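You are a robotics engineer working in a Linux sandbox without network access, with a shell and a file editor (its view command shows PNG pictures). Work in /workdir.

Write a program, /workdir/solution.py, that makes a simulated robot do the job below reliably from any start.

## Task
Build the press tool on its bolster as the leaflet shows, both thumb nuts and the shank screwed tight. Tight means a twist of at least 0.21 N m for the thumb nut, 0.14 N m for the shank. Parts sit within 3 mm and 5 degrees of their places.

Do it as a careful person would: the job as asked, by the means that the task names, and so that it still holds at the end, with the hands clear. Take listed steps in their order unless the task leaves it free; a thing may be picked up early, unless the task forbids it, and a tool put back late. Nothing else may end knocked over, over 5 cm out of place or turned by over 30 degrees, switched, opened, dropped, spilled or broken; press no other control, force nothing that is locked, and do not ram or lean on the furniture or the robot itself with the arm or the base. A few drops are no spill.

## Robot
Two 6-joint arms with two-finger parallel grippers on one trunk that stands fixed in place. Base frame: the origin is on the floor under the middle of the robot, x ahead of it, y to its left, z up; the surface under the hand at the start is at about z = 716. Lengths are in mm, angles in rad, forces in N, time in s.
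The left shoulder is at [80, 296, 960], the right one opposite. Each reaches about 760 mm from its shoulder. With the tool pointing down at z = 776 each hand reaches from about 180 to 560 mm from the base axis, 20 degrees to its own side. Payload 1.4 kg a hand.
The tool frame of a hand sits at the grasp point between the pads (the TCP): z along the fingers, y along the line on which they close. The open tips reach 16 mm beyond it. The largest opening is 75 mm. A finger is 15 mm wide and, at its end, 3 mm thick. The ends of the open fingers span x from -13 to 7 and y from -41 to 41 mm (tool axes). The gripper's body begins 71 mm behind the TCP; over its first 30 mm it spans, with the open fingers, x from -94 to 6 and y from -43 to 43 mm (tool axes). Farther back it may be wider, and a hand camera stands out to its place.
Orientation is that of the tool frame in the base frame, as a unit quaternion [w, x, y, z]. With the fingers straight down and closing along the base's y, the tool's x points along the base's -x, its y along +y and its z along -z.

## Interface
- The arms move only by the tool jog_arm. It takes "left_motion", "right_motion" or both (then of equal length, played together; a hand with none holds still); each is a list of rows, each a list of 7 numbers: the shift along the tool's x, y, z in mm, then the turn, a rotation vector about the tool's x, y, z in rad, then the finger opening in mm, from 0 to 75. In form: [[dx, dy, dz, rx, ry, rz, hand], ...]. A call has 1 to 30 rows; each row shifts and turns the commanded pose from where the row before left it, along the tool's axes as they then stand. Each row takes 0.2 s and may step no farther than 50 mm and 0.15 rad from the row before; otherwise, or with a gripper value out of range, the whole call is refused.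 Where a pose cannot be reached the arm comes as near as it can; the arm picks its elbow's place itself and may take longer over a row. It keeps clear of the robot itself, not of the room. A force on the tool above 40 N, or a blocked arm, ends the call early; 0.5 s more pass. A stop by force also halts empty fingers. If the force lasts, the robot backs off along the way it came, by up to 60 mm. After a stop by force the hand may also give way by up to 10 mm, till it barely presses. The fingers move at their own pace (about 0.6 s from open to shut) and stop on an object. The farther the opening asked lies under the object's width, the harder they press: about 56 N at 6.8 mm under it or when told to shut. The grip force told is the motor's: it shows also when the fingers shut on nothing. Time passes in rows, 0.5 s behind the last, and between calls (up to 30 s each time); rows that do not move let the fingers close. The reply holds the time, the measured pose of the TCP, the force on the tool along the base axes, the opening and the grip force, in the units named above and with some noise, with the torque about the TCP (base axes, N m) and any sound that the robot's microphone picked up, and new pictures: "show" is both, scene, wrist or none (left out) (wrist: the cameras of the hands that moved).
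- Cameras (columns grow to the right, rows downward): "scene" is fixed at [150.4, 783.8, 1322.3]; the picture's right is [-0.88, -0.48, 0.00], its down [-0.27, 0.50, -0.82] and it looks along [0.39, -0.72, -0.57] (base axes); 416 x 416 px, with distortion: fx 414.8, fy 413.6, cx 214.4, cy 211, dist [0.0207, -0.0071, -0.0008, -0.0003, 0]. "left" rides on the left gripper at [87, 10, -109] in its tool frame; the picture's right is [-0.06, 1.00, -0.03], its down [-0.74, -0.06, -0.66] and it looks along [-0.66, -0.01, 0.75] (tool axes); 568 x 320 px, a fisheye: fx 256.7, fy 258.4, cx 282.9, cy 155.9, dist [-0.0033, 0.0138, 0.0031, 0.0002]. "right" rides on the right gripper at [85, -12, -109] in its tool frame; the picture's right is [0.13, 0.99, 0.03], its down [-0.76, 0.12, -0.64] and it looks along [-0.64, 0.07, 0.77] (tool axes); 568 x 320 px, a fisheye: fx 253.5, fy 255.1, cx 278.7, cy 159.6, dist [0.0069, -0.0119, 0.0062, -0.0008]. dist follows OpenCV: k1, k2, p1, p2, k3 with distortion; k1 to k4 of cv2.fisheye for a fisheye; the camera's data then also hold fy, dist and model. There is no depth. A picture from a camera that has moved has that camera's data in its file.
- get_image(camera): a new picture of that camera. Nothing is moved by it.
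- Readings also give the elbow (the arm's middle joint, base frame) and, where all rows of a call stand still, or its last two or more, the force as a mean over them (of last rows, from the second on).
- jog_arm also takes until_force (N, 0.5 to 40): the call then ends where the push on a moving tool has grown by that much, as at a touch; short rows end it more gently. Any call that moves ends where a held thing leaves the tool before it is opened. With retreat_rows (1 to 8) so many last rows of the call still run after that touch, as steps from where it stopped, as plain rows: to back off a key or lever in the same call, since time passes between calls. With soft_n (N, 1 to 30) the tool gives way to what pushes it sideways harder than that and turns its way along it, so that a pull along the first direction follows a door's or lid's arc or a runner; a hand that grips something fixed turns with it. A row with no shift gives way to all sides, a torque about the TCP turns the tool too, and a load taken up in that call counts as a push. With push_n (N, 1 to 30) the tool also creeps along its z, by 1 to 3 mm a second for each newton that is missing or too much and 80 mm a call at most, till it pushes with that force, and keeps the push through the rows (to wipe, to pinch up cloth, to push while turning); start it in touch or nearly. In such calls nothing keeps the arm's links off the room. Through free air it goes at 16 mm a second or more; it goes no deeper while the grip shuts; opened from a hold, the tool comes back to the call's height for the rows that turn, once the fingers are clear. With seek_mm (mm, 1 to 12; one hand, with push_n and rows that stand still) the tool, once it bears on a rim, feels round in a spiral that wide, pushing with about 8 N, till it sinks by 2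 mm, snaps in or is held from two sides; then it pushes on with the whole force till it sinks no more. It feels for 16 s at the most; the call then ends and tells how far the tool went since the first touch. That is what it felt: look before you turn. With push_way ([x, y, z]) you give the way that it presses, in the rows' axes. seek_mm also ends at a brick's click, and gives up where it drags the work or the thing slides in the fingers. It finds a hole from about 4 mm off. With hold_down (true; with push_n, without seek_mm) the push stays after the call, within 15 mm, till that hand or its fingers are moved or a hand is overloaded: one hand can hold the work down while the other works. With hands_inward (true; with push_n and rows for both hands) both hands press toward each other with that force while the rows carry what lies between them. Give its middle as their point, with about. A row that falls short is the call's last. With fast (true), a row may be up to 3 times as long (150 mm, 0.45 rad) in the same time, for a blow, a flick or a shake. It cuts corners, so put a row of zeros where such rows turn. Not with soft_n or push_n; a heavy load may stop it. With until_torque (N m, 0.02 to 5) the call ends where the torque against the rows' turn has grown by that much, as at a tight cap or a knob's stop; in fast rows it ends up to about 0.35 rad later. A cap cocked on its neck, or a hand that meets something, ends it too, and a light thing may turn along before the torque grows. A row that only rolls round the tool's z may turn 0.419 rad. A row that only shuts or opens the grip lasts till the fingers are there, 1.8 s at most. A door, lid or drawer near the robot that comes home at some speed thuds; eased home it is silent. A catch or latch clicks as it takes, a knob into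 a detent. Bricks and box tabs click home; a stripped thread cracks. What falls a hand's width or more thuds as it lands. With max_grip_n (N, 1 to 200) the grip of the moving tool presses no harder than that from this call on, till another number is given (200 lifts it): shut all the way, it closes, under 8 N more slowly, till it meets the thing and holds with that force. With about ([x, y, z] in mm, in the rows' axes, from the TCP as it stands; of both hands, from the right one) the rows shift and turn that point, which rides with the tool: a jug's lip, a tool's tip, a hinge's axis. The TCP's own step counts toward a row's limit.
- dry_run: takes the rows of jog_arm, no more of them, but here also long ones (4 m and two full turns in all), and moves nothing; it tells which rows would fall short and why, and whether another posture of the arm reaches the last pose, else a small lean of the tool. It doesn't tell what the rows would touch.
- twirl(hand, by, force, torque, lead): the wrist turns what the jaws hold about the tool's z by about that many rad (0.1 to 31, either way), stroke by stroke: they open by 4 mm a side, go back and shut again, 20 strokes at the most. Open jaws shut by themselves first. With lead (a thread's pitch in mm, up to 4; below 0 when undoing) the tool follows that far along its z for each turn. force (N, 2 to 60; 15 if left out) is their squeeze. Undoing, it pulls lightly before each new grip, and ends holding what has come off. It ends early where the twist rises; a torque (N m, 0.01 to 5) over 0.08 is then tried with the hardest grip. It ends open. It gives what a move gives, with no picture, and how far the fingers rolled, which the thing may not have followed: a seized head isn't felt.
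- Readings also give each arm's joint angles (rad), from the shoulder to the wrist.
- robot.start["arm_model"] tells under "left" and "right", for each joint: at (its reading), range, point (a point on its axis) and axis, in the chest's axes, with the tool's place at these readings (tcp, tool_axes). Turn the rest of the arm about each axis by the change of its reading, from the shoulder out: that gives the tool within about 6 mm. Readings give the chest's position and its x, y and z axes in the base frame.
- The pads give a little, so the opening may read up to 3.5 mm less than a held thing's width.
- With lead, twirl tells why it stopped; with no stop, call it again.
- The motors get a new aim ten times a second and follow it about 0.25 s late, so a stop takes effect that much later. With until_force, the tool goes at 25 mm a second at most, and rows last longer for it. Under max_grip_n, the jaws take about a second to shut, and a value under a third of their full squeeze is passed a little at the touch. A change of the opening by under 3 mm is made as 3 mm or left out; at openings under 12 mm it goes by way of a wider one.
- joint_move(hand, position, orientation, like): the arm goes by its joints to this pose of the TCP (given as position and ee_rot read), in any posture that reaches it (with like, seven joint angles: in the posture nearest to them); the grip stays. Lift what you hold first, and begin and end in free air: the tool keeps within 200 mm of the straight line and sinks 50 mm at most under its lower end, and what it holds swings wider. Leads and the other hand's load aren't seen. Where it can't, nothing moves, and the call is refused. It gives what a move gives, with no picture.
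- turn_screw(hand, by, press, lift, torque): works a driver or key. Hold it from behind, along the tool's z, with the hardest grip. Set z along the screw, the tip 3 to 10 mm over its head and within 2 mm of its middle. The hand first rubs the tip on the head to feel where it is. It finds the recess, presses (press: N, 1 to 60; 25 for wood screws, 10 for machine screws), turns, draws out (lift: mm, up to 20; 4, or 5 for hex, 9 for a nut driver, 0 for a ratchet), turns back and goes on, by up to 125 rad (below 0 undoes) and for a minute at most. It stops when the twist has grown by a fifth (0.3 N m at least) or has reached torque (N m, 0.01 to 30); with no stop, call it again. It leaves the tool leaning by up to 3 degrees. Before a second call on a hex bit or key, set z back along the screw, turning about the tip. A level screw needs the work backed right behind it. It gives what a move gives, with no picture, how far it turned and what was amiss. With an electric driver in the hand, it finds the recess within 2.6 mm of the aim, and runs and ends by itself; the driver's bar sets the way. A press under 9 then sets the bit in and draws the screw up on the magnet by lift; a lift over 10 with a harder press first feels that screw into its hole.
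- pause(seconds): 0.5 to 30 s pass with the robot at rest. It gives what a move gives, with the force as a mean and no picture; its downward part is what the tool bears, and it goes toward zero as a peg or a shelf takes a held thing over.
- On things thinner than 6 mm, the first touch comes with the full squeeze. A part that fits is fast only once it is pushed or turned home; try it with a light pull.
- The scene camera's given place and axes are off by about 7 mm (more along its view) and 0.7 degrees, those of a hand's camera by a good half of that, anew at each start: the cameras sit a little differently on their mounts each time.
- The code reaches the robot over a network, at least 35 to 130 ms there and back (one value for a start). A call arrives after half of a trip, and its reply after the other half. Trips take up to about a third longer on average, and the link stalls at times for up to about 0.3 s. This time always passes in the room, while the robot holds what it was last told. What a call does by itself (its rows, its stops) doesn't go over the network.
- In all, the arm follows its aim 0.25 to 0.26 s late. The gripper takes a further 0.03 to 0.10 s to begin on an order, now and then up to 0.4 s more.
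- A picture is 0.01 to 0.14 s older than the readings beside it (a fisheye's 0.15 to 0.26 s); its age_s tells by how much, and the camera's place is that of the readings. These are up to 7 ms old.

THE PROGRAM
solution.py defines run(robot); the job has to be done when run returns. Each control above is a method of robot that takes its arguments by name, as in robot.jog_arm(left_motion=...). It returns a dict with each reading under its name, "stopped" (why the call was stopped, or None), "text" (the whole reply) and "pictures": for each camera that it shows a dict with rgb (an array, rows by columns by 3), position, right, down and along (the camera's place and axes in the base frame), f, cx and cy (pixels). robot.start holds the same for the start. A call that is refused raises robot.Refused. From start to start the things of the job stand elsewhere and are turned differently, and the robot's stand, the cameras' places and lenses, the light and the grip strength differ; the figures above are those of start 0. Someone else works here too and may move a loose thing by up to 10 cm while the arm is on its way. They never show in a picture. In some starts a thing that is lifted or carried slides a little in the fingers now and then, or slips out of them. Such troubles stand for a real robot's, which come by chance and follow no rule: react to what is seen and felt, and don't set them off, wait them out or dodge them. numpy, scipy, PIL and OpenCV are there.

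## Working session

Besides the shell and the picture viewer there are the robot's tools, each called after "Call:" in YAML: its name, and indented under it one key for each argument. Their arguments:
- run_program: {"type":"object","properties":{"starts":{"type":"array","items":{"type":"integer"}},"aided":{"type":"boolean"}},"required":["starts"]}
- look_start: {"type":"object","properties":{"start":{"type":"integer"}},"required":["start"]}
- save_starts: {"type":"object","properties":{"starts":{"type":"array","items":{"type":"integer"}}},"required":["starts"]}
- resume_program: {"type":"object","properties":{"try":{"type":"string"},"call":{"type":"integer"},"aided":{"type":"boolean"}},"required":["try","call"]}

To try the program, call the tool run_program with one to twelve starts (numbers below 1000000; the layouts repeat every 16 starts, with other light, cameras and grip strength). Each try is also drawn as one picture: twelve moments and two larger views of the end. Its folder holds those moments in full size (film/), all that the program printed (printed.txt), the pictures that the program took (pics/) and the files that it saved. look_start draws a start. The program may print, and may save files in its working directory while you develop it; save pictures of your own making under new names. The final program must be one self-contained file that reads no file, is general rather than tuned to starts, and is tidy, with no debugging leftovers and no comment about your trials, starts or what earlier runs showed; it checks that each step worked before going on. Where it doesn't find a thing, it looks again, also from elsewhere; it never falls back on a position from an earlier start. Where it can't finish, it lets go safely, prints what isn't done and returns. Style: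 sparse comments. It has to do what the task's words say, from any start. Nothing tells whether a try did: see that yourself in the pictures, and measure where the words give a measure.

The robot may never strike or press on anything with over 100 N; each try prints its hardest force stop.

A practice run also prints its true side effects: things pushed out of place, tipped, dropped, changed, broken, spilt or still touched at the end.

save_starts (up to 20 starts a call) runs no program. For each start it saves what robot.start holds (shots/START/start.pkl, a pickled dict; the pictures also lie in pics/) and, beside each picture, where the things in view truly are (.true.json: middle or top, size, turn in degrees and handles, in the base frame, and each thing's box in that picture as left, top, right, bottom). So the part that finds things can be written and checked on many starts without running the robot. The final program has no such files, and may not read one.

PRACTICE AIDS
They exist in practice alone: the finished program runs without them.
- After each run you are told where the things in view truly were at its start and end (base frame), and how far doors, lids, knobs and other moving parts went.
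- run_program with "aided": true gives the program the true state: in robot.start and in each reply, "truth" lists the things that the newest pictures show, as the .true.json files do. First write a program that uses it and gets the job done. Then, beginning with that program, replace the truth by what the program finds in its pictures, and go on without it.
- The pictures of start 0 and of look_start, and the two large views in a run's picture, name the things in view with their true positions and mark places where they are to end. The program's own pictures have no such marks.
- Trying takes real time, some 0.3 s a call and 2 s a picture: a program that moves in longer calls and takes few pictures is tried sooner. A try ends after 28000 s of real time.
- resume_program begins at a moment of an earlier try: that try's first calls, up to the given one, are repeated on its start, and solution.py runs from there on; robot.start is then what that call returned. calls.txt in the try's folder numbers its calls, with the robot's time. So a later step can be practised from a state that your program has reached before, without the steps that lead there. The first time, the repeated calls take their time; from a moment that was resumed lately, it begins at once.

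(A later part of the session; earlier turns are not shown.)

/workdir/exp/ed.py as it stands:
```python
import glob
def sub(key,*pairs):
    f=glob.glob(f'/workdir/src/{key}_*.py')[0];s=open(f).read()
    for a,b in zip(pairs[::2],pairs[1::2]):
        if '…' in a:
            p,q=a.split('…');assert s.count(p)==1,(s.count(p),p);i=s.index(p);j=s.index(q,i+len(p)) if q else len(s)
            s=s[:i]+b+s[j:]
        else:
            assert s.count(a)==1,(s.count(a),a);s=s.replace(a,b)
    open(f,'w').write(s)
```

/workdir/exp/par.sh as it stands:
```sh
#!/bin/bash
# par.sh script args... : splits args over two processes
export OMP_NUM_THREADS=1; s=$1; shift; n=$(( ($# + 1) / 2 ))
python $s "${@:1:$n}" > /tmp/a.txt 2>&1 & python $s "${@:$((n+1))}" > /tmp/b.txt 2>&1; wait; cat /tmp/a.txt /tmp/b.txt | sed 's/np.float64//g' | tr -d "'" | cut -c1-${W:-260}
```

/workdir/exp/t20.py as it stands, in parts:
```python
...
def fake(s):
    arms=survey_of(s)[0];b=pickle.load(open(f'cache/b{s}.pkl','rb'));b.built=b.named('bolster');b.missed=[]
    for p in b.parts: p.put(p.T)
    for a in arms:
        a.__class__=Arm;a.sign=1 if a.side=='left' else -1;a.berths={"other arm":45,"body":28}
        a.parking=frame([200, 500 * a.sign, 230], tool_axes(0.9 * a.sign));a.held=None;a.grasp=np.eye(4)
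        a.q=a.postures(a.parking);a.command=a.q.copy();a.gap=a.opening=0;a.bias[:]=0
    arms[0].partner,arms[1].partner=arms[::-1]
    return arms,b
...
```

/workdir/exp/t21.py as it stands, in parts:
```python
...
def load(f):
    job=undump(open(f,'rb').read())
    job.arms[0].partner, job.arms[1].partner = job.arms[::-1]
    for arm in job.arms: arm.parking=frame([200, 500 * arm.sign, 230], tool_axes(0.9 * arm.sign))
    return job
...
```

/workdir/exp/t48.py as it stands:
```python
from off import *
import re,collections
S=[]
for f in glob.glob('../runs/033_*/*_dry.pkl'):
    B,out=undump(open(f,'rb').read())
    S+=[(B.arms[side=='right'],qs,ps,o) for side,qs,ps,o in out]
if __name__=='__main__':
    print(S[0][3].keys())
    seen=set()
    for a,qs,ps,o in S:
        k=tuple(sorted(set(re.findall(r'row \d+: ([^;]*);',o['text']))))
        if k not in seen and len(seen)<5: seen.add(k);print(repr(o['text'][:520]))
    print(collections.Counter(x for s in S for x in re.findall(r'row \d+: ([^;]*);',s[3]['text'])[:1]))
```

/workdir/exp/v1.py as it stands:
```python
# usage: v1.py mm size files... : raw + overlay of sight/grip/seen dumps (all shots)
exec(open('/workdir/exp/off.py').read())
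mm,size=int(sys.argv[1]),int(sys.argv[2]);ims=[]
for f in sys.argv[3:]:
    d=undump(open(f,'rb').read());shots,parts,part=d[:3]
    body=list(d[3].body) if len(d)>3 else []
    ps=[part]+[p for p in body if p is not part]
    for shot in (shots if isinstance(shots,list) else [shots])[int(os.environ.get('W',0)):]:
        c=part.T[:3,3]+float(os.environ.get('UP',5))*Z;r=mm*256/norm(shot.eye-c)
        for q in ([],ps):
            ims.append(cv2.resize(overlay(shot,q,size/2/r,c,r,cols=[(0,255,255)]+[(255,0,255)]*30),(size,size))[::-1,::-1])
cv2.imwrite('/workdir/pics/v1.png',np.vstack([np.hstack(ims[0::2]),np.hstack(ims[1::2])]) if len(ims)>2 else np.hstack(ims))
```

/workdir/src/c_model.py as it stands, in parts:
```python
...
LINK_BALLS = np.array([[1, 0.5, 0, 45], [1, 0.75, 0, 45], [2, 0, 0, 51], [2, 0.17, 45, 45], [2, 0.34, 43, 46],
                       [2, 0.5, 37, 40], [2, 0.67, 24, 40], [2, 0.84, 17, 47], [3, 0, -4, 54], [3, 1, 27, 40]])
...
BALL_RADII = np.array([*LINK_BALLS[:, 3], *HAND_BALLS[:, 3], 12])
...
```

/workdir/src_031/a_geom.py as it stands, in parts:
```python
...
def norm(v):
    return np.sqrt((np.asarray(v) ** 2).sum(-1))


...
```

```bash
cd /workdir/exp && cat t49.py t50.py; cat > t55.py <<'EOF'
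from t49 import *
np.set_printoptions(precision=1)
R={}
for a,q,p in Bd:
    balls=a.balls(q)
    post = np.column_stack([norm((balls - a.base)[:, :2]), balls[:, 2]]) - SHOULDER_POST
    g=np.array([norm((balls * [1, a.sign, 1] - TRUNK_CORNER).clip(0)), norm(post.clip(0))])-BALL_RADII
    g=g[:,len(LINK_BALLS):];i,j=np.unravel_index(g.argmin(),g.shape)
    R.setdefault((i,j),[]).append((g.min(),balls[len(LINK_BALLS)+j,2]))
for k in sorted(R): v=np.array(R[k]);print(k,len(v),np.percentile(v[:,0],[0,10,50,90,100]),'low z:',np.sort(v[v[:,1]<50,0])[::3])
EOF
OMP_NUM_THREADS=1 python t55.py | sed 's/np.int64//g'
```

```text
from t48 import *
Bd=[];Ar=[];Fr=[]
for a,qs,ps,o in S:
    m=re.search(r'\(row (\d+): ([^;]*); short by ([\d.]+)',o['text'])
    if not m: Fr.append((a,qs[-1],ps[-1]));continue
    k=int(m[1])-1
    if k<7: continue
    step=norm((a.chain(qs[k])[0]-a.chain(qs[k-1])[0])[:3,3]);t=np.clip(1-float(m[3])/step,0,1)
    (Bd if 'body' in m[2] else Ar).append((a,qs[k-1]+t*(qs[k]-qs[k-1]),ps[k]))
if __name__=='__main__':
  print(len(Bd),len(Ar),len(Fr))
  im=np.full((900,1500,3),255,np.uint8)
  for a,q,p in Bd:
    T=a.chain(q)[0];e=(T@a.mount)[:3,3]*[1,a.sign,1];yaw=abs(heading(-T[:3,0]))
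    col=tuple(int(c) for c in cv2.applyColorMap(np.uint8([[np.clip((e[0]-100)*2.3,0,255)]]),cv2.COLORMAP_JET)[0,0])
    cv2.circle(im,(int(e[1]*1.2+200),int(850-2*e[2])),4,col,-1)
    col=tuple(int(c) for c in cv2.applyColorMap(np.uint8([[np.clip(yaw*120,0,255)]]),cv2.COLORMAP_JET)[0,0])
    cv2.circle(im,(int(1000+2*e[0]),int(850-2*e[2])),2,col,-1)
  for z in range(0,400,50): cv2.putText(im,str(z),(0,850-2*z),0,.5,0);cv2.line(im,(40,850-2*z),(1500,850-2*z),(200,200,200))
  for y in range(-100,700,100): cv2.putText(im,str(y),(int(y*1.2+200),880),0,.5,0)
  for x in range(100,250,50): cv2.putText(im,str(x),(1000+2*x,880),0,.5,0);cv2.line(im,(1000+2*x,0),(1000+2*x,860),(200,200,200))
  cv2.imwrite('../pics/v1.png',im)
from t49 import *
from scipy.optimize import least_squares
np.set_printoptions(precision=1)
def pre(a,q):
    T,J,P=a.chain(q);d=P[2:5]-P[1:4];return T,T@a.mount,P[1:4],d,cross(unit(d),unit(cross(Z,P[1]-P[0])))
def stack(L): return [np.array(c) for c in zip(*L)]
A=stack([pre(a,q) for a,q,p in Bd]);B1=stack([pre(a,q) for a,q,p in Ar]);B2=stack([pre(a.partner,p) for a,q,p in Ar])
print(Bd[0][0].pivots[:2])
LINK=np.array([(0,.5),(0,.75),(1,0),(1,.17),(1,.34),(1,.5),(1,.67),(1,.84),(2,0),(2,1)]);li=LINK[:,0].astype(int)
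L0=np.array([[0,45]]*3+[[45,45],[40,45],[30,45],[20,45],[10,45],[0,50],[25,42]],float)
H0=np.array([[-44,0,-160,35],[-44,0,-115,35],[-70,20,-80,25],[-12,22,-75,20],[-35,0,-40,20],[-10,0,-35,20],[0,0,5,10],[45,0,-120,15]],float);two=H0[:,1]>0
C0=np.array([[0,0,0,12.],[0,0,-26,12]]);X0=np.array([146,420,70,120,45,290.,20])
x0=np.concatenate([L0.ravel(),H0.ravel(),C0.ravel(),X0])
def split(x):
    a,b,c,d=np.split(x,np.cumsum([L0.size,H0.size,8]));b=b.reshape(-1,4).copy();b[~two,1]=0
    return a.reshape(-1,2),np.vstack([b,b[two]*[1,-1,1,1]]),c.reshape(-1,4),d
def balls(S,x):
    L,H,C,_=split(x);T,M,P,d,up=S
    c=np.concatenate([P[:,li]+LINK[:,1,None]*d[:,li]+L[:,:1]*up[:,li],np.einsum('nij,kj->nki',T[:,:3,:3],H[:,:3])+T[:,None,:3,3],np.einsum('nij,kj->nki',M[:,:3,:3],C[:,:3])+M[:,None,:3,3]],1)
    return c,np.concatenate([L[:,1],H[:,3],C[:,3]])
sd=lambda v:norm(v.clip(0))+v.max(-1).clip(None,0)
def res(x):
    c,r=balls(A,x);b=split(x)[3];c=c[:,len(L0):];r=r[len(L0):];y=abs(c[...,1])
    slab=sd(np.stack([c[...,0]-b[0],y-b[1],np.maximum(b[2]-c[...,2],c[...,2]-b[3])],-1))
    col=sd(np.stack([np.hypot(c[...,0]-60,y-300)-b[4],c[...,2]-b[5]],-1))
    e1=(np.minimum(slab,col)-r).min(1)-b[6]
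    (c,r),(d,_)=balls(B1,x),balls(B2,x)
    return e1,(norm(c[:,:,None]-d[:,None])-r-r[:,None]).min((1,2))
f=least_squares(lambda x:np.concatenate([*res(x),(x-x0)*.5]),x0,loss='soft_l1',f_scale=4,max_nfev=25)
for e in res(f.x): print(np.percentile(e,[0,1,5,50,95,99,100]))
print('old',np.percentile([apart(a,q,p) for a,q,p in Ar],[0,1,5,50,95,99,100]))
for v in split(f.x): print(v.round().astype(int).tolist())
np.save('cache/balls.npy',f.x)
ev=[];ok=[]
for d in sorted(glob.glob('../runs/032_*')):
    B,_=undump(open(glob.glob(d+'/*_survey.pkl')[0],'rb').read());arms=B.arms;del _
    for c,name,k,o in pickle.load(open(d+'/replies.pkl','rb')):
        if 'left_position' in o and name=='jog_arm':
            qs=[np.array(o[a.side+'_joint angles'])[JOINTS] for a in arms]
            if 'other arm' in o['text']: ev.append((arms,qs))
            elif c%3==0 and abs(o['left_position'][1]-o['right_position'][1])<300: ok.append((arms,qs))
for L in ev,ok:
    (c,r),(d,_)=[balls(stack([pre(ar[i],qs[i]) for ar,qs in L]),f.x) for i in (0,1)]
    D=(norm(c[:,:,None]-d[:,None])-r-r[:,None]).reshape(len(L),-1)
    print([(int(m),divmod(int(i),len(r))) for m,i in zip(D.min(1),D.argmin(1))] if L is ev else np.percentile(D.min(1),[0,.5,2,5,20,50]))
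((0), (0)) 3 [17.1 17.3 18.3 19.1 19.3] low z: []
((0), (1)) 11 [ 9.6 10.4 13.5 19.  20.6] low z: []
((0), (2)) 51 [11.3 14.1 17.3 20.7 21.4] low z: []
((0), (3)) 66 [ 7.7 13.6 18.2 20.9 22.4] low z: []
((0), (4)) 103 [ 7.1 13.3 17.4 20.3 24.4] low z: []
((0), (5)) 116 [ 9.1 13.9 17.  20.4 22.2] low z: []
((0), (6)) 26 [14.2 15.  17.6 20.8 24.1] low z: []
((0), (7)) 149 [12.  13.7 17.2 20.4 30.7] low z: []
((0), (8)) 392 [-5.  10.2 17.1 19.6 38.2] low z: [-5.  -3.6  0.   0.8  1.3  4.7  6.9  7.4  7.9  8.7  9.5 10.3 10.9 11.8 12.7 13.4 17.3 18.1]
((0), (10)) 380 [-12.   11.8  17.   21.1  34.4] low z: [-12.]
((1), (0)) 1 [16.2 16.2 16.2 16.2 16.2] low z: []
((1), (1)) 16 [15.3 15.7 19.3 25.3 27.5] low z: []
((1), (4)) 9 [ 6.8  7.  23.7 26.2 28.2] low z: []
((1), (5)) 3 [19.5 20.5 24.6 25.1 25.2] low z: []
((1), (9)) 8 [14.8 15.3 15.8 19.4 24. ] low z: []
((1), (10)) 236 [-5.   2.9 16.3 27.4 43.5] low z: []
```

```bash
cd /workdir && sed -n 60,162p src/c_model.py; python -c "
import numpy as np
print(np.load('exp/cache/balls.npy')[-7:].round())"
```

```text
                        Solid(corners((-90, -10), (-34, 34), (-101, -200)))]
        self.camera = [Solid(corners((-14, 14), (-14, 14), (-28, 0))).at(self.mount),
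                       Solid(corners((-12, eye[0] + 8), (eye[1] - 8, eye[1] + 8), (eye[2] - 22, eye[2] - 3)))]

    def chain(self, q):
        """The tool's pose as read, its Jacobian and the joints' places."""
        R, t = np.eye(3), np.zeros(3)
        axes, pivots = np.empty((2, 6, 3))
        for i, (axis, pivot, angle) in enumerate(zip(self.axes, self.pivots, q - self.zero)):
            axes[i], pivots[i] = R @ axis, R @ pivot + t
            R = R @ rot(axis * angle)
            t = pivots[i] - R @ pivot
        T = frame(t, R) @ self.home
        return T, np.vstack([cross(axes, T[:3, 3] - pivots).T, axes.T]), pivots

    def weight(self, q):
        """The torque that the arm's own weight puts on each joint, in N m."""
        T, J, pivots = self.chain(q)
        centres = np.vstack([(pivots[1:4] + pivots[2:5]) / 2, pivots[5] + 30 * T[:3, 2]])
        borne = np.array([1.5, 1.0, 0.5, 1.1]) * (np.array([1, 2, 3, 5]) >= np.arange(6)[:, None])
        levers = borne @ centres - borne.sum(1)[:, None] * pivots
        return 9.81e-3 * (cross(levers, -Z) * J[3:].T).sum(1)

    def error_terms(self, q, lead):
        weight = self.weight(q)
        slack = np.tanh((weight - 1e-3 * STIFFNESS * lead) / 0.12)
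        return np.array([np.ones(6), weight, lead / FRICTION, q - MIDWAY, slack])

    def true_pose(self, q, lead=0.0, slopes=False):
        """The tool's true pose; lead is how far the joints' commands are ahead of them."""
        terms = self.error_terms(q, lead)
        T, J, pivots = self.chain(q + (self.error[:5] * terms).sum(0))
        base, flange, stretch = self.error[5:]
        by_stretch = np.kron(np.eye(6, 3), (T[:3, 3] - self.base - 300 * X)[:2])
        T = nudged(T, base[:3] + by_stretch[:3] @ stretch, base[3:], pivots[0]) @ frame(flange[:3], rot(flange[3:]))
        if not slopes:
            return nudged(T, self.bias[:3], self.bias[3:])
        by_base = np.eye(6)
        by_base[:3, 3:] = cross(np.eye(3), T[:3, 3] - pivots[0]).T
        return T, np.hstack([*(J * term for term in terms), by_base, np.kron(np.eye(2), T[:3, :3]), by_stretch])

    def postures(self, T):
        """Rough joint angles for any number of tool poses, in closed form."""
        T = nudged(np.eye(4), -self.error[5, :3], -self.error[5, 3:], self.pivots[0]) @ T
        wrist = T[..., :3, :3] @ (WRIST - self.error[6, :3]) + T[..., :3, 3] - self.base
        out, way = unit(wrist * [1, 1, 0]), self.axes[0, 2]
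        across = np.einsum("...i,...ij->j...", cross(Z, out), T[..., :3, :3])
        pitch = np.arctan2((out * T[..., :3, 2]).sum(-1), T[..., 2, 2]) % (2 * np.pi)
        span = (wrist[..., 2] - self.pivots[1, 2] + 1j * (norm(wrist[..., :2]) - SHOULDER_OFFSET)
                - WRIST_LINK * np.exp(1j * pitch))
        bend = np.arccos(((abs(span) ** 2 - UPPER_ARM ** 2 - FOREARM ** 2) / (2 * UPPER_ARM * FOREARM)).clip(-1, 1))
        shoulder, elbow = np.angle(span / (UPPER_ARM + FOREARM * np.exp(1j * bend))), bend + STRAIGHT_ELBOW
        return np.stack([way * np.arctan2(out[..., 1], out[..., 0]), shoulder, elbow, pitch - shoulder - elbow,
                         np.arccos(way * across[2].clip(-1, 1)), way * np.arctan2(*across[:2])], -1) - self.error[0]

    def solve(self, T, lead=0.0):
        """Motor angles that truly put the tool at T."""
        q, scale = self.postures(T), np.array([1, 1, 1, 250, 250, 250])
        for _ in range(15):
            q[2] = max(q[2], STRAIGHT_ELBOW + 0.1)
            miss, J = offset(self.true_pose(q, lead), T) * scale, self.chain(q)[1] * scale[:, None]
            if norm(miss) < 0.05:
                return q
            q += solve(J.T @ J + 4 * np.eye(6), J.T @ miss).clip(-0.3, 0.3)
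        raise Trouble(f"the {self.side} arm cannot reach that far")

    def leeway(self, q):
        """How far the nearest joint is from its limit, or the elbow from nearly straight."""
        return np.minimum(np.minimum(q - self.limits[0], self.limits[1] - q).min(-1), q[..., 2] - STRAIGHT_ELBOW - 0.22)

    def hand(self, gap):
        return [solid.at(frame(side * gap / 2 * Y)) for side in (1, -1) for solid in FINGERS[side]] + self.housing

    def balls(self, q):
        """Centres of the balls that cover the arm, as the robot reads it."""
        T, _, pivots = self.chain(q)
        links = LINK_BALLS[:, 0].astype(int)
        along = pivots[links + 1] - pivots[links]
        outward = unit(cross(along, cross(Z, pivots[1] - pivots[0])))
        return np.vstack([pivots[links] + LINK_BALLS[:, 1:2] * along + LINK_BALLS[:, 2:3] * outward,
                          carry(T, HAND_BALLS[:, :3]), carry(T @ self.mount, [3, 2, -16])])

    def fit_mount(self, pictures):
        """Corrects the camera's place and colour cast by the fingers in (picture, opening) pairs."""
        def outline(gap, x):
            ends = [(FINGER_OUTLINE + (gap + 0.6 + x[6]) / 2 * Y) * [1, side, 1] for side in (1, -1)]
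            lines = [segment(a, b, 2.2) for e in ends for a, b in list(zip(e, e[1:]))[0 if gap > 30 else 2:]]
            points, tangents = (np.vstack(column) for column in zip(*lines))
            return carry(nudged(np.eye(4), x[:3], x[3:6], self.mount[:3, 3]), points), tangents

        views = [(View(picture, self.mount), gap) for picture, gap in pictures]
        x, _, share = fit_outlines(
            lambda x: [(view, *outline(gap, x), lambda y, gap=gap: outline(gap, y)[0]) for view, gap in views],
            [4, 3, 4, 0.005, 0.005, 0.005, 0.3], (14, 10, 7, 5, 3, 2, 2, 1.5))
        if share > 0.55:
            self.mount = inv(nudged(np.eye(4), x[:3], x[3:6], self.mount[:3, 3])) @ self.mount
        face = corners([7], (-12, -9, 9, 12), (-40, -45, -50))
        grey = np.median([view.sample(view.pixels(face + np.sign(face) * gap / 2 * Y)[None])
                          for view, gap in ((View(p, self.mount), gap) for p, gap in pictures)], (1, 2)).sum(0)
        self.white = grey / grey.mean()
        return share > 0.55


[148. 423.  77. 128.  43. 290.  18.]
```

```bash
cd /workdir/exp && cat > _e.py <<'EOF'
from ed import sub
sub('h', 'TRUNK_CORNER, SHOULDER_POST = np.array([148, 423, 128]), np.array([43, 290])', 'TRUNK_MIDDLE, TRUNK_HALF, SHOULDER_POST = 100 * Z, np.array([148, 423, 28]), np.array([43, 290])',
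 'norm((balls * [1, arm.sign, 1] - TRUNK_CORNER).clip(0))', 'norm((abs(balls - TRUNK_MIDDLE) - TRUNK_HALF).clip(0))')
sub('g', '"body": 28', '"body": 25')
EOF
python _e.py; sed -i 's/"body":28/"body":25/' t20.py; W=400 timeout 570 ./par.sh t52.py 111 102; cd ..; ./lg 032_start196 | awk -F'[][ ]' '$2>=505 && $2<=560' | cut -c1-170 | grep -v "trim\|reach" | head -70
```

```text
15 48 s len 149 lined 10 lookdiee2.8 lookspar2.5 lookspar2.7 lookbush3.2 lookheae2.5 lookthut3.3 lookthut2.5 shakx2
6 36 s len 158 lined 18 lookspar2.8 strex2 lookpilr2.9 lookbush2.6 lookthih3.0 lookthut3.2 shakx2
[505 707] lower 0.00 [0.5 0.1 28.9] [7.8 0.8 0.7] [0 0.3 3.1]
[506 709] lower 0.00 [0.8 -0.2 18.3] [8 2 0.4] [1.3 -0.9 2.9]
[510 712] look 7 [0.3 -0.6 0.1 0.2 0.5 -0.7]
[510 712] align 4 [0.2 -0.1 0.2 0.8 0.6 0.4] 0.93
[511 712] look 8 [0 0.1 -0.3 0.8 0.9 1.2]
[511 712] align 4 [0.1 -0.1 0.2 0.8 -0.8 0.1] 0.88
[511 712] align 9 [-0.1 0 0.1 -0.9 0.4 -0.3] 0.88
[511 712] align 9 [0 0.2 0.1 0.2 -0.7 0.1] 0.81
[511 712] align 1 [0.1 -0.1 0.1 -0.1 0 0] 0.96
[511 712] align 1 [0.1 0.1 0 0 0.1 0] 0.83
[511 712] SEEN spring 0.00 -2.00 27.40 24.08 0.54 [0.1 0.2 -2.1] 0.92
[511 712] PLAN spring [502.6 413.2 20.6]
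[511 712] way 3.84 [(array([503., 413., 0]), np.int64(0), 18, np.float64(0.26)), (array([469., 12., 21]), np.int64(0), 18, np.float64(1.58))]
[511 712] route 0.00 27.00
[513 720] route 0.00 27.00
[516 724] look 6 [-0.1 -0.3 0.2 0.3 0.6 0.1]
[516 724] align 1 [0.3 0.2 0.5 0.5 -0.4 -0.1] 0.91
[516 724] confirm [2.3 0.1 0] 0.89 0.51
[522 732] GRIP spring -0.91 [0.7 -0.6 -0.9]
[523 732] look 3 [-0.1 -0.3 0 -0.4 0 0.5]
[523 732] align 1 [-0.3 0 0.3 0.4 -0.4 -2.5] 0.82
[523 732] track [0 0] 0 [0 0 0 -0.1 -0.1 0] 0.58
[523 732] way 3.59 [(array([505., 413., 0]), np.int64(0), 18, np.float64(0.0)), (array([469., 12., 21]), np.int64(0), 18, np.float64(1.59))]
[524 734] route 20.00 27.00
[527 740] look 12 [0.3 0.5 0 0.8 -0.6 1.6]
[527 740] align 4 [0 0 0.2 1 -0.7 -0.5] 0.92
[527 740] lookout 55 1.38 0.54 [311.2 -28.5 170.3] [-150.9 -154.7 78.9]
[527 740] route 0.00 25.37
[530 746] look 9 [-0.2 -0.3 -0.3 -1.7 1.1 0.5]
[530 746] align 1 [0 0.1 0.1 0 0.1 -0.1] 0.90
[531 746] look 14 [0.2 0.4 0.1 0.8 -1.2 2.1]
[531 746] align 4 [0 -0.1 0.2 1 -0.7 -0.2] 0.91
[532 746] look 10 [-0.3 -0.3 0 -2.7 1.6 0.8]
[532 746] align 1 [0 0.1 0.1 0.1 0.1 -0.1] 0.95
[532 746] align 10 [0 0 0.1 -0.7 -0.8 -1.1] 0.73
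[532 746] align 10 [0.1 0 0 0.3 0.2 0.1] 0.66
[532 746] align 1 [0 0 0.2 -0.1 0 0.6] 0.98
[532 746] align 1 [-0.1 0 0 0 0 0.1] 1.00
[532 746] track [2 -1] 0 [0.3 0 -0.2 0.2 0.7 0] 0.51
[532 746] SIGHT [-6.4 -4.1 98.3] [-5.2 -1.8 -14.9]
[537 754] look 13 [0.1 0.5 -0.2 0 0.6 2.9]
[537 754] align 4 [-0.1 0 0.3 1 -0.4 0.3] 0.92
[538 754] look 9 [-0.2 -0.2 -0.2 -2.2 1.5 1.2]
[538 754] align 1 [0.1 0.2 0.2 0.1 0.1 -0.1] 0.93
[538 754] align 10 [-0.1 0.1 0.3 -0.6 0 0.4] 0.85
[538 754] align 10 [-0.1 -0.1 0.1 0.6 0.8 -0.1] 0.55
[538 754] align 1 [0 0 0.2 0.1 0 -0.1] 0.97
[538 754] align 1 [0 0 0 0 0 0] 0.93
[538 754] track [0 0] 0 [0.3 0.1 -0.1 -0.2 4.7 0] 0.54
[538 754] SIGHT [4.3 -2.1 98.6] [-18.7 -33.7 -0.4]
[544 765] look 12 [0.1 0.6 -1.1 1.4 1.1 2.4]
[544 765] align 4 [-0.1 -0.2 0.3 1.1 -0.3 0.5] 0.91
[545 765] look 8 [-0.4 -0.6 -0.1 -1.4 1.4 0.7]
[545 765] align 1 [0.1 -0.1 0 0.1 0.1 0] 0.93
[545 765] align 10 [0 0.1 0.2 0.5 -2.2 1.2] 0.83
[545 765] align 10 [0 0 0.1 0.9 0.6 0.1] 0.57
[545 765] align 1 [0 -0.1 0.2 0 0 -0.7] 0.96
[545 765] align 1 [0 0.1 0.1 0.1 0 0] 1.00
[545 765] track [3 3] 0 [-0.4 -0.2 -0.1 0.5 4.2 0] 0.57
[545 765] SIGHT [6.7 -4.7 94] [-23.9 -25.1 18.8]
[545 765] PECK spring 0 [0 0] [7.6 -6.5 20.4] [6.7 -4.7] 15.86
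[550 774] look 12 [0 0.6 -0.4 1.2 1.2 1.8]
[550 774] align 4 [-0.2 0 0.4 1.2 -0.4 -0.2] 0.94
[551 774] look 9 [-0.4 -0.3 -0.4 -1.6 0.6 1.5]
[551 774] align 1 [0 0.2 0.2 0.1 0.1 -0.1] 0.93
[551 774] align 10 [0 0.2 0.2 1.4 -1.7 0.8] 0.83
[551 774] align 10 [0 0 0 0.8 0.6 0] 0.56
[551 774] align 1 [-0.1 0.1 0.2 0.1 0 -0.3] 0.95
[551 774] align 1 [0 0 0.1 0.1 0 0] 1.00
[551 774] track [1 0] 0 [-0.4 -0.1 0.2 0.3 -0.5 0] 0.47
```

```bash
cd /workdir; ./lg 032_start196 | awk -F'[][ ]' '$2>=532 && $2<=575' | cut -c1-150 | grep "reach\|trim\|PECK\|SIGHT\|track" | head -50; ls runs/032_start196 | grep "^05[3-7]"; cd exp; UP=5 OMP_NUM_THREADS=1 python v1.py 60 300 ../runs/032_start196/0532_sight.pkl ../runs/032_start196/0538_sight.pkl ../runs/032_start196/0545_sight.pkl
```

```text
[532 746] track [2 -1] 0 [0.3 0 -0.2 0.2 0.7 0] 0.51
[532 746] SIGHT [-6.4 -4.1 98.3] [-5.2 -1.8 -14.9]
[532 746] reach 0 [10.3 1.4 -14.2] [-0.1 -0.5 1] 8.85
[533 748] trim [-13 31 0 -29 3 0] left [4 27 3 -9 3 -1]
[533 748] reach 1 [0.3 -2.7 -14.8] [0.6 0.4 -0.3] 7.58
[534 750] trim [6 31 0 -8 5 0] left [0 27 6 -7 -1 -1]
[534 750] reach 2 [-0.2 -0.2 -14.9] [0.5 0.8 0] 7.51
[535 752] trim [0 0 58 -46 0 0] left [0 21 19 -14 1 0]
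[535 752] reach 3 [0 -0.2 -15] [1 1.4 0] 7.71
[536 754] trim [0 31 0 0 0 0] left [-1 28 4 -3 -2 0]
[536 754] reach 4 [-0.3 -0.3 -15.1] [0.8 1.4 0] 7.74
[538 754] track [0 0] 0 [0.3 0.1 -0.1 -0.2 4.7 0] 0.54
[538 754] SIGHT [4.3 -2.1 98.6] [-18.7 -33.7 -0.4]
[538 754] reach 0 [-0.3 -0.6 -15] [0.7 1.3 0] 4.72
[539 756] trim [0 31 0 0 -3 0] left [0 29 3 -2 -3 0]
[539 756] reach 1 [-0.4 -0.5 -15] [0.6 1.3 0] 4.72
[540 758] trim [0 31 0 0 -3 0] left [1 25 9 -3 -1 0]
[540 758] reach 2 [-1.2 0.3 -14.8] [0.8 1.2 0] 5.12
[541 760] trim [0 29 0 4 0 8] left [0 28 1 3 -1 1]
[541 760] reach 3 [-1.1 0.1 -14.7] [0.8 1.2 -0.2] 4.99
[542 762] trim [0 29 0 3 0 8] left [-1 29 -1 4 -2 -2]
[542 762] reach 4 [-0.7 0.5 -14.7] [0.8 1.1 -0.6] 4.72
[545 765] track [3 3] 0 [-0.4 -0.2 -0.1 0.5 4.2 0] 0.57
[545 765] SIGHT [6.7 -4.7 94] [-23.9 -25.1 18.8]
[545 765] PECK spring 0 [0 0] [7.6 -6.5 20.4] [6.7 -4.7] 15.86
[545 765] reach 0 [-3.5 2.5 -9.9] [0.9 0.8 -1.3] 5.67
[546 768] trim [0 0 36 -12 -3 -19] left [0 14 15 4 0 -4]
[546 768] reach 1 [-3.6 2.1 -9.2] [1 1.2 -0.2] 5.32
[547 770] trim [0 18 0 15 0 -3] left [0 8 18 3 1 -5]
[547 770] reach 2 [-3.9 2.8 -9.1] [1 0.9 -0.4] 5.34
[548 772] trim [0 17 0 17 0 -7] left [-1 11 11 9 0 0]
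[548 772] reach 3 [-4.4 3 -9.2] [0.8 1 0.2] 5.48
[549 774] trim [0 0 33 -8 0 0] left [0 14 8 11 -1 0]
[549 774] reach 4 [-4 2.7 -9.4] [1 1.3 0.1] 5.54
[551 774] track [1 0] 0 [-0.4 -0.1 0.2 0.3 -0.5 0] 0.47
[551 774] SIGHT [7 -4.6 93.6] [-27.3 -34.8 -1.9]
[551 774] reach 0 [-3.9 2.5 -10] [1.2 1.4 0.1] 9.83
[552 776] trim [0 19 0 17 0 0] left [0 17 3 16 0 0]
[552 776] reach 1 [-4.2 2.7 -10] [1.2 1.4 0.1] 10.49
[553 778] trim [0 19 0 18 0 0] left [0 18 2 17 0 0]
[553 778] reach 2 [-4.2 2.7 -10] [1.2 1.4 0.1] 10.51
[554 780] trim [0 19 0 18 0 0] left [0 15 7 14 0 0]
[554 780] reach 3 [-4.4 2.9 -9.9] [1.1 1.3 0.1] 11.10
[555 782] trim [0 18 0 20 0 0] left [0 16 4 17 0 0]
[555 782] reach 4 [-4.5 3.1 -9.8] [1.1 1.3 0.1] 11.38
[558 784] track [0 0] 0 [-0.6 -0.2 -0.3 0.6 2 0] 0.54
[558 784] SIGHT [7.7 -5.8 94] [-21.5 -30.2 -0.6]
[558 784] PECK spring 1 [0 0] [7.9 -5.7 16] [7.7 -5.8] 15.93
[558 784] reach 0 [-4.5 3.6 -9.9] [0.8 1.1 0] 5.91
[559 787] trim [0 0 36 -8 2 0] left [0 17 8 13 2 -1]
0532_sight.pkl
0538_sight.pkl
0545_sight.pkl
0551_sight.pkl
0558_sight.pkl
0564_sight.pkl
0571_sight.pkl
0579_sight.pkl
```

View /workdir/pics/v1.png

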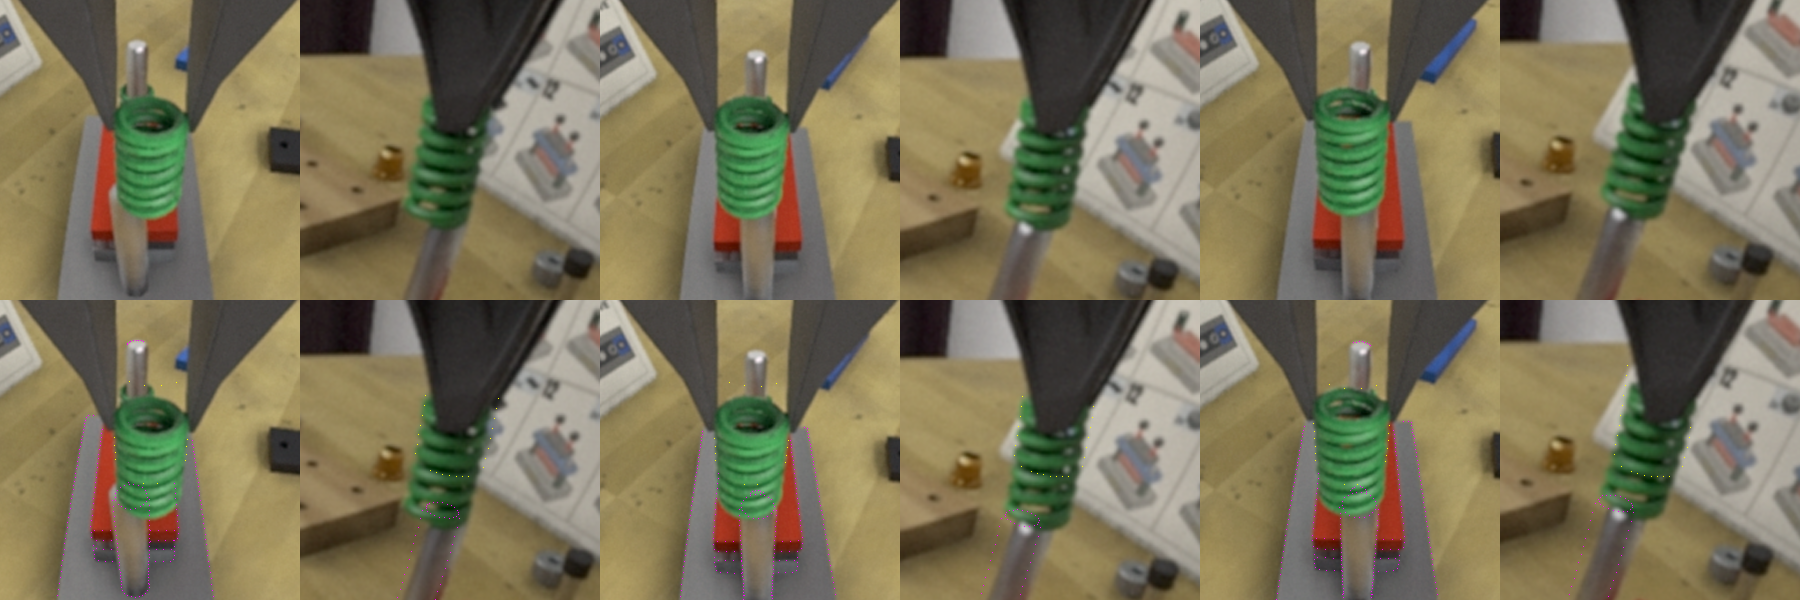

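```bash
cd /workdir; for d in runs/032_*; do ./lg ${d#runs/} | awk -v d=${d#*start} '/GRIP/{name=$4" "$5; n=0} /\] track/{n++; s=$0; gsub(/[][]/,"",s); split(s,a," "); if (n==2 && (a[4]^2+a[5]^2>=9 || a[6]^2>3600 || a[13]<0.55)) print d,a[1],name,a[4],a[5],a[6],a[13]} /slipped/{print d,$0}'; done | cut -c1-90 | column -c 180; ./lg 032_start198 | awk -F'[][ ]' '$2>=467 && $2<=530' | cut -c1-150 | grep "PECK\|track\|GRIP" | head -24;  sed -n 75,203p src/e_parts.py
```

```text
[467 706] GRIP pillar -0.74 [0 0.3 -0.5]
[468 706] track [0 0] 14 [-0.1 -0.1 0 0.6 0.2 0] 0.57
[477 719] track [-1 1] 0 [-0.6 0 -0.3 0.1 0.4 0] 0.46
[481 724] track [0 1] 0 [-0.2 -0.1 -0.5 0.6 2.3 0] 0.53
[488 734] track [0 1] 0 [0.4 -0.1 0.2 -0.4 -3.7 0] 0.44
[488 734] PECK pillar 0 [0 0] [0.9 -0.9 3] [0.7 -0.9] 2.01
[494 740] track [0 0] 0 [0.4 0 0.1 -0.8 -4.9 0] 0.58
[503 752] track [0 0] 0 [0.1 0 0 -1 -1.8 0] 0.46
[503 752] PECK pillar 1 [0 0] [0.3 -1.2 1.8] [0.3 -0.7] 1.95
[507 755] track [0 0] 0 [-0.1 0 0 0 -3.4 0] 0.56
[515 766] track [0 2] 0 [0.1 0 0.2 -0.8 -3.1 0] 0.58
[519 770] track [0 0] 0 [0.2 0 0.2 -1.3 -6.1 0] 0.55
[519 770] PECK pillar 2 [0 0.2] [0.2 -0.8 1.6] [0.7 0.1] -0.93
[529 781] track [0 0] 0 [0.3 0 0.2 -2 -7.1 0] 0.65
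        lines = [(self.points, self.tangents)]
        for x, y, diameter, bottom, top in self.rounds:
            to_eye = eye[:2] - [x, y]
            for sign in (1, -1):
                side = spokes(1, heading(to_eye) + sign * np.arccos(min(1, diameter / 2 / norm(to_eye))))[0]
                lines.append(segment(*(side * diameter / 2 + [x, y, z] for z in (bottom, top)), 3.5))
        points, tangents = (np.vstack(column) for column in zip(*lines))
        shown = ~np.any([solid.hides(eye, points + 0.8 * unit(eye - points), -0.05) for solid in self.solids], 0)
        return points[shown], tangents[shown]

    @cached_property
    def rests(self):
        """The poses in which it can lie on the bench: upright, on its side and upside down."""
        hull = Solid(np.vstack([solid.points for solid in self.solids]))
        sides = hull.planes[abs(hull.planes[:, 2]) < 0.5]
        side = sides[np.argmax(sides[:, :3] @ hull.centre + sides[:, 3]), :3]
        down = np.array([norm(side[:2]), 0, side[2]]) if self.round else side
        turns = np.eye(3), rot(unit(cross(down, -Z)) * np.arccos(-down[2])), rot(np.pi * X)
        return [frame([*-(R @ hull.centre)[:2], -(hull.points @ R[2]).min()], R) for R in turns]


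class Part:
    def __init__(self, name, shape, T):
        self.name, self.shape, self.colour = name, shape, KINDS[name].colour
        self.cue = "gleam" if self.colour == "gold" else self.colour
        self.put(T)

    def put(self, T):
        self.T = T
        self.solids = [solid.at(T) for solid in self.shape.solids]
        self.skin = carry(T, self.shape.skin)
        self.centre = carry(T, self.shape.height / 2 * Z)
        self.lying = self.shape.round and abs(T[2, 2]) < 0.8

    def at(self, T):
        return Part(self.name, self.shape, T)

    def distance(self, points):
        return np.min([solid.distance(points) for solid in self.solids], 0)

    def gap_to(self, other):
        if norm(self.centre - other.centre) > 240:
            return np.inf
        return min(self.distance(other.skin).min(), other.distance(self.skin).min())

    def outline(self, view, others):
        points, tangents = self.shape.outline(carry(inv(self.T), view.eye))
        points, tangents = carry(self.T, points), tangents @ self.T[:3, :3].T
        seen = view.sees(points + 0.8 * unit(view.eye - points), [s for p in others if p is not self for s in p.solids])
        return points[seen], tangents[seen]

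    def rims(self, view, others):
        """The outline without the edges that run along the part's axis."""
        points, tangents = self.outline(view, others)
        across = abs(tangents @ self.T[:3, 2]) < 0.9
        return points[across], tangents[across]

    def tint(self, view, others):
        """The share of its coloured piece that shows in that colour."""
        solid = self.solids[0]
        points = self.skin[abs(solid.distance(self.skin)) < 0.5] * 0.92 + 0.08 * solid.centre
        seen = view.sees(points + 2.5 * unit(view.eye - points), [s for p in others if p is not self for s in p.solids])
        return view.shows(self.colour, view.pixels(points[seen])[None]).mean() if seen.sum() > 3 else 0.0

    def stripe(self, view, others, shifts):
        """How far its colour runs along its axis and stops at its ends, for each shift."""
        points = carry(self.T, np.outer(np.arange(-10, self.shape.height + 10, 0.7), Z))
        beyond = self.distance(points) > 0
        seen = view.sees(points, [s for p in others if p is not self for s in p.solids])
        seen &= ~beyond | view.sees(points, self.solids)
        return (abs(view.shows(self.colour, view.pixels(points + shifts[:, None])) - beyond) - 0.7) @ seen

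    def coloured(self, points):
        """Which of the points, seen from above, are on its coloured top; and that top's height."""
        level = self.solids[0].points[:, 2].max() - 1.5
        local = carry(inv(self.T), points * [1, 1, 0] + level * Z)
        on_top = self.shape.solids[0].distance(local) < 0
        for x, y, diameter, *_ in self.shape.bores:
            on_top &= norm(local[..., :2] - [x, y]) > diameter / 2
        return on_top, level


def move_all(parts, motion):
    for part in parts:
        part.put(motion @ part.T)


def joint_outline(parts, view, others):
    return [np.vstack(column) for column in zip(*(part.outline(view, {*parts, *others}) for part in parts))]


def best_shift(parts, views, others, radius, step=2.0):
    """The level shift within radius at which parts agree best with the pictures, and how well."""
    steps = np.arange(-int(radius / step), int(radius / step) + 1) * step
    shifts, total, count = corners(steps, steps, [0]), np.zeros(len(steps) ** 2), 10
    for view in views:
        points, tangents = joint_outline(parts, view, others)
        total, count = total + view.agreement(points, tangents, shifts), count + len(points)
        total += sum(part.stripe(view, others, shifts) for part in parts if part.lying and part.colour == "grey")
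    best = np.argmax(total - 0.7 * norm(shifts))
    return total[best] / count, shifts[best]


def fit_pose(parts, views, others, spread, axes=None, reaches=(3, 2, 1.5, 1.5)):
    """Moves parts as one onto the pictures' edges; spread is for shifts, turns (along axes) and size.

    Returns the correction, its covariance and the share of the outline that fits.
    """
    axes = frame(parts[0].T[:3, 3]) if axes is None else axes
    poses = [part.T for part in parts]

    def motion(x):
        return axes @ frame(x[:3], rot(x[3:6])) @ inv(axes)

    def outlines(x):
        for part, T in zip(parts, poses):
            part.put(motion(x) @ T)
        for view in views:
            points, tangents = joint_outline(parts, view, others)
            local = carry(inv(motion(x) @ axes), points)
            model = partial(lambda local, y: carry(motion(y) @ axes, local * (1 + y[6])), local)
            yield view, model(x), tangents, model

    x, covariance, share = fit_outlines(outlines, np.maximum(np.append(spread, 0)[:7], 1e-5), reaches)
    for part, T in zip(parts, poses):
        part.put(motion(x) @ T)
    return x, covariance, share

bash: column: command not found
```

```bash
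cd /workdir; sed -n 1,192p src/b_view.py
```

```text
# ---------------------------------------------------------------- pictures

def blur(image, sigma):
    return cv2.GaussianBlur(image, (0, 0), sigma)


class View:
    """A fisheye picture with the camera's pose T and the solids that block its sight."""

    def __init__(self, picture, T, blockers=(), white=1.0):
        self.rgb = (np.asarray(picture["rgb"]) / white).astype(np.float32)
        self.focal = np.array([picture["f"], picture["fy"]])
        self.middle = np.array([picture["cx"], picture["cy"]])
        self.lens = np.array(picture["dist"])[3::-1]
        self.T = T
        self.blockers = list(blockers)

    @property
    def eye(self):
        return self.T[:3, 3]

    def stretch(self, angle):
        return 1 + angle ** 2 * np.polyval(self.lens, angle ** 2)

    def pixels(self, points):
        p = (points - self.eye) @ self.T[:3, :3]
        r = norm(p[..., :2]) + 1e-9
        angle = np.arctan2(r, p[..., 2]).clip(0, 1.4)
        return p[..., :2] * (angle * self.stretch(angle) / r)[..., None] * self.focal + self.middle

    def on_level(self, pixels, z=0.0):
        p = (pixels - self.middle) / self.focal
        angle = norm(p)
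        for _ in range(8):
            angle = norm(p) / self.stretch(angle)
        rays = np.concatenate([unit(p) * np.sin(angle)[..., None], np.cos(angle)[..., None]], -1) @ self.T[:3, :3].T
        return self.eye + rays * ((z - self.eye[2]) / rays[..., 2])[..., None]

    def inside(self, pixels, margin=3):
        size = np.array(self.rgb.shape[1::-1])
        framed = ((pixels > margin) & (pixels < size - 1 - margin)).all(-1)
        return framed & (norm(pixels - self.middle) < size[0] / 2 - 10 - margin)

    def sees(self, points, others=()):
        seen = self.inside(self.pixels(points))
        rays = unit(points - self.eye)
        for solids, grow in ((self.blockers, 0.9), (others, 0.0)):
            if solids and seen.any():
                ways, radii = np.array([s.centre for s in solids]) - self.eye, np.array([s.radius for s in solids])
                near = (ways ** 2).sum(1) - (rays @ ways.T) ** 2 < (radii + 2) ** 2
                for k in np.flatnonzero(near[seen].any(0)):
                    seen &= ~solids[k].hides(self.eye, points, grow)
        return seen

    def sample(self, pixels, image=None):
        pixels = np.asarray(pixels, np.float32)
        return cv2.remap(self.rgb if image is None else image, pixels[..., 0], pixels[..., 1],
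                         cv2.INTER_CUBIC, borderMode=cv2.BORDER_REPLICATE)

    def beside(self, solids):
        """1 where the picture does not show these solids."""
        mask, steps = np.ones(self.rgb.shape[:2], np.uint8), np.linspace(0, 1, 5)[:, None, None, None]
        for solid in solids:
            points = (solid.points[:, None] * steps + solid.points * (1 - steps)).reshape(-1, 3)
            cv2.fillConvexPoly(mask, cv2.convexHull(self.pixels(points).round().astype(np.int32)), 0)
        return mask

    @cached_property
    def open_pixels(self):
        """1 where the picture shows the room rather than the hand or the lens's rim."""
        rows, cols = np.indices(self.rgb.shape[:2])
        mask = self.inside(np.dstack([cols, rows]), 1) * self.beside(self.blockers)
        return cv2.erode(mask, np.ones((7, 7))).astype(np.float32)

    @cached_property
    def colours(self):
        hue, purity, light = cv2.split(cv2.cvtColor(blur(self.rgb, 0.8) + 3, cv2.COLOR_RGB2HSV))
        wood = (hue > 12) & (hue < 65) & (purity > 0.16) & (light > 30)
        light = light / np.median(np.append(light[wood], 120))
        usual = cv2.blur(np.dstack([hue, purity, wood]) * wood[..., None], (61, 61))
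        usual_hue, usual_purity, _ = cv2.split(usual / (usual[..., 2:] + 1e-3))
        warm = ((hue < 65) | (hue > 350)) & (purity > 0.2)
        return {"wood": wood,
                "gold": warm,
                "gleam": warm & ((purity > usual_purity + 0.1) | (abs(hue - usual_hue) > 9) | (norm(self.grain) > 0.45)),
                "grey": (purity < 0.15) & (light > 0.45),
                "black": (purity < 0.25) & (light < 0.55),
                "red": ((hue < 18) | (hue > 345)) & (purity > 0.6),
                "blue": (abs(hue - 220) < 25) & (purity > 0.45),
                "green": (abs(hue - 135) < 40) & (purity > 0.28)}

    @cached_property
    def grain(self):
        """Edge strength from 0 to 1, as a vector at twice the angle of the edge's normal."""
        smooth, light = blur(self.rgb, 0.7), 8 * (norm(blur(self.rgb, 2)) + 30)[..., None]
        across, down = cv2.Sobel(smooth, -1, 1, 0) / light, cv2.Sobel(smooth, -1, 0, 1) / light
        doubled = np.dstack([(across ** 2 - down ** 2).sum(-1), 2 * (across * down).sum(-1)])
        return blur(doubled / (norm(doubled) + 0.04 ** 2)[..., None], 0.8)

    def without_edges(self, outlines):
        """A copy of the view that is blind to the hands and to the edges along known outlines."""
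        view = copy.copy(self)
        view.grain = self.grain * self.open_pixels[..., None]
        for points, tangents in outlines:
            ends = np.stack([self.pixels(points + reach * tangents) for reach in (-1.5, 1.5)], 1)
            cv2.polylines(view.grain, list((16 * ends).round().astype(np.int32)), False, 0, 2, cv2.LINE_8, 4)
        return view

    def without(self, parts):
        """A copy of the view that is blind to the edges and the colours of known parts."""
        parts = [part for part in parts if self.inside(self.pixels(part.skin)).any()]
        view = self.without_edges([part.outline(self, parts) for part in parts])
        view.colours = dict(self.colours)
        for part in parts:
            view.colours[part.cue] = view.colours[part.cue] * self.beside(part.solids)
        return view

    def shows(self, colour, pixels):
        return self.sample(pixels, self.colours[colour].astype(np.float32))

    def agreement(self, points, tangents, shifts):
        """How well an outline follows the picture's edges, summed over its points, for each shift."""
        if not len(points):
            return np.zeros(len(shifts))
        across, down = self.normals(points, tangents)[1].T
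        doubled = np.column_stack([across ** 2 - down ** 2, 2 * across * down])
        return (self.sample(self.pixels(points + shifts[:, None]), self.grain) * doubled).sum((1, 2))

    def plan(self, corner, shape, z=0.0, step=1.0):
        """The picture laid onto a level grid (rows along x), and where that is valid."""
        coarse = np.indices((shape[0] // 4, shape[1] // 4)) * 4 + 1.5
        points = np.dstack([corner[0] + coarse[0] * step, corner[1] + coarse[1] * step, 0 * coarse[0] + z])
        pixels = cv2.resize(self.pixels(points).astype(np.float32), shape[::-1], interpolation=cv2.INTER_LINEAR)
        laid = self.sample(pixels, np.dstack([self.rgb, self.open_pixels]))
        return laid[..., :3].clip(0, 255), laid[..., 3] > 0.9

    def normals(self, points, tangents):
        pixels = self.pixels(points)
        along = unit(self.pixels(points + 0.1 * tangents) - pixels)
        return pixels, along[..., ::-1] * [1, -1]

    def edges(self, pixels, normals, reach):
        """How far along each normal the likeliest edge lies, and how far to trust it."""
        steps = np.arange(-int(2 * reach) - 3, int(2 * reach) + 4) / 2
        line = pixels[:, None] + steps[:, None] * normals[:, None]
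        aside = 0.6 * normals[:, None, ::-1] * [1, -1]
        colour = (self.sample(line + aside) + self.sample(line - aside)) / 2
        change = norm(colour[:, 4:] + colour[:, 3:-1] - colour[:, 1:-3] - colour[:, :-4]) / 1.5
        change /= norm(colour).mean(1, keepdims=True) + 30
        before, here, after = change[:, :-2], change[:, 1:-1], change[:, 2:]
        merit = np.sqrt(here) * ((here >= before) & (here > after)) * np.exp(-0.7 * (steps[3:-3] / reach) ** 2)
        best = np.arange(len(pixels)), merit.argmax(1)
        bend = np.maximum(2 * here[best] - before[best] - after[best], 1e-6)
        where = steps[3:-3][best[1]] + (0.25 * (after[best] - before[best]) / bend).clip(-0.5, 0.5)
        ahead, behind = norm(colour[:, 6:])[best], norm(colour[:, :-6])[best]
        glare = 0.33 * (ahead - behind) / (ahead + behind + 1)  # the bright side spills over the dark one
        return where + glare, ((here[best] - 0.04) / 0.16).clip(0, 1) * (merit[best] > 0)


def fit_outlines(outlines, spread, reaches=(4, 3, 2, 1.5, 1.5)):
    """Fits parameters of zero mean and the given spread to the edges in pictures.

    outlines(x) lists (view, points, tangents, points as a function of x) for what is in sight at x.
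    Returns x, its covariance and the share of the outline that lies on edges.
    """
    spread = np.array(spread, float)
    x = np.zeros(len(spread))
    prior = np.diag(spread ** -2)
    information, share = prior, 0.0
    for reach in reaches:
        slopes, misses, trusts = [], [], []
        for view, points, tangents, model in outlines(x):
            if len(points):
                pixels, normals = view.normals(points, tangents)
                miss, trust = view.edges(pixels, normals, reach)
                moved = view.pixels(np.array([model(x + d) for d in np.diag(spread * 1e-3)]))
                slopes.append(((moved - pixels) * normals).sum(-1).T / (spread * 1e-3))
                misses.append(miss)
                trusts.append(trust)
        if not slopes:
            return x, inv(prior), 0.0
        J, miss, trust = np.vstack(slopes), np.concatenate(misses), np.concatenate(trusts)
        step = 0 * x
        for width in np.linspace(reach, 0.3 * reach, 5):
            weight = 2 * trust / (1 + ((miss - J @ step) / width) ** 2) ** 2
            information = (J.T * weight) @ J + prior
            step = solve(information, (J.T * weight) @ miss - prior @ x)
        x = x + step
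        share = np.mean(np.minimum(2 * trust, 1) * (abs(miss - J @ step) < 0.8))
    return x, inv(information), share
```

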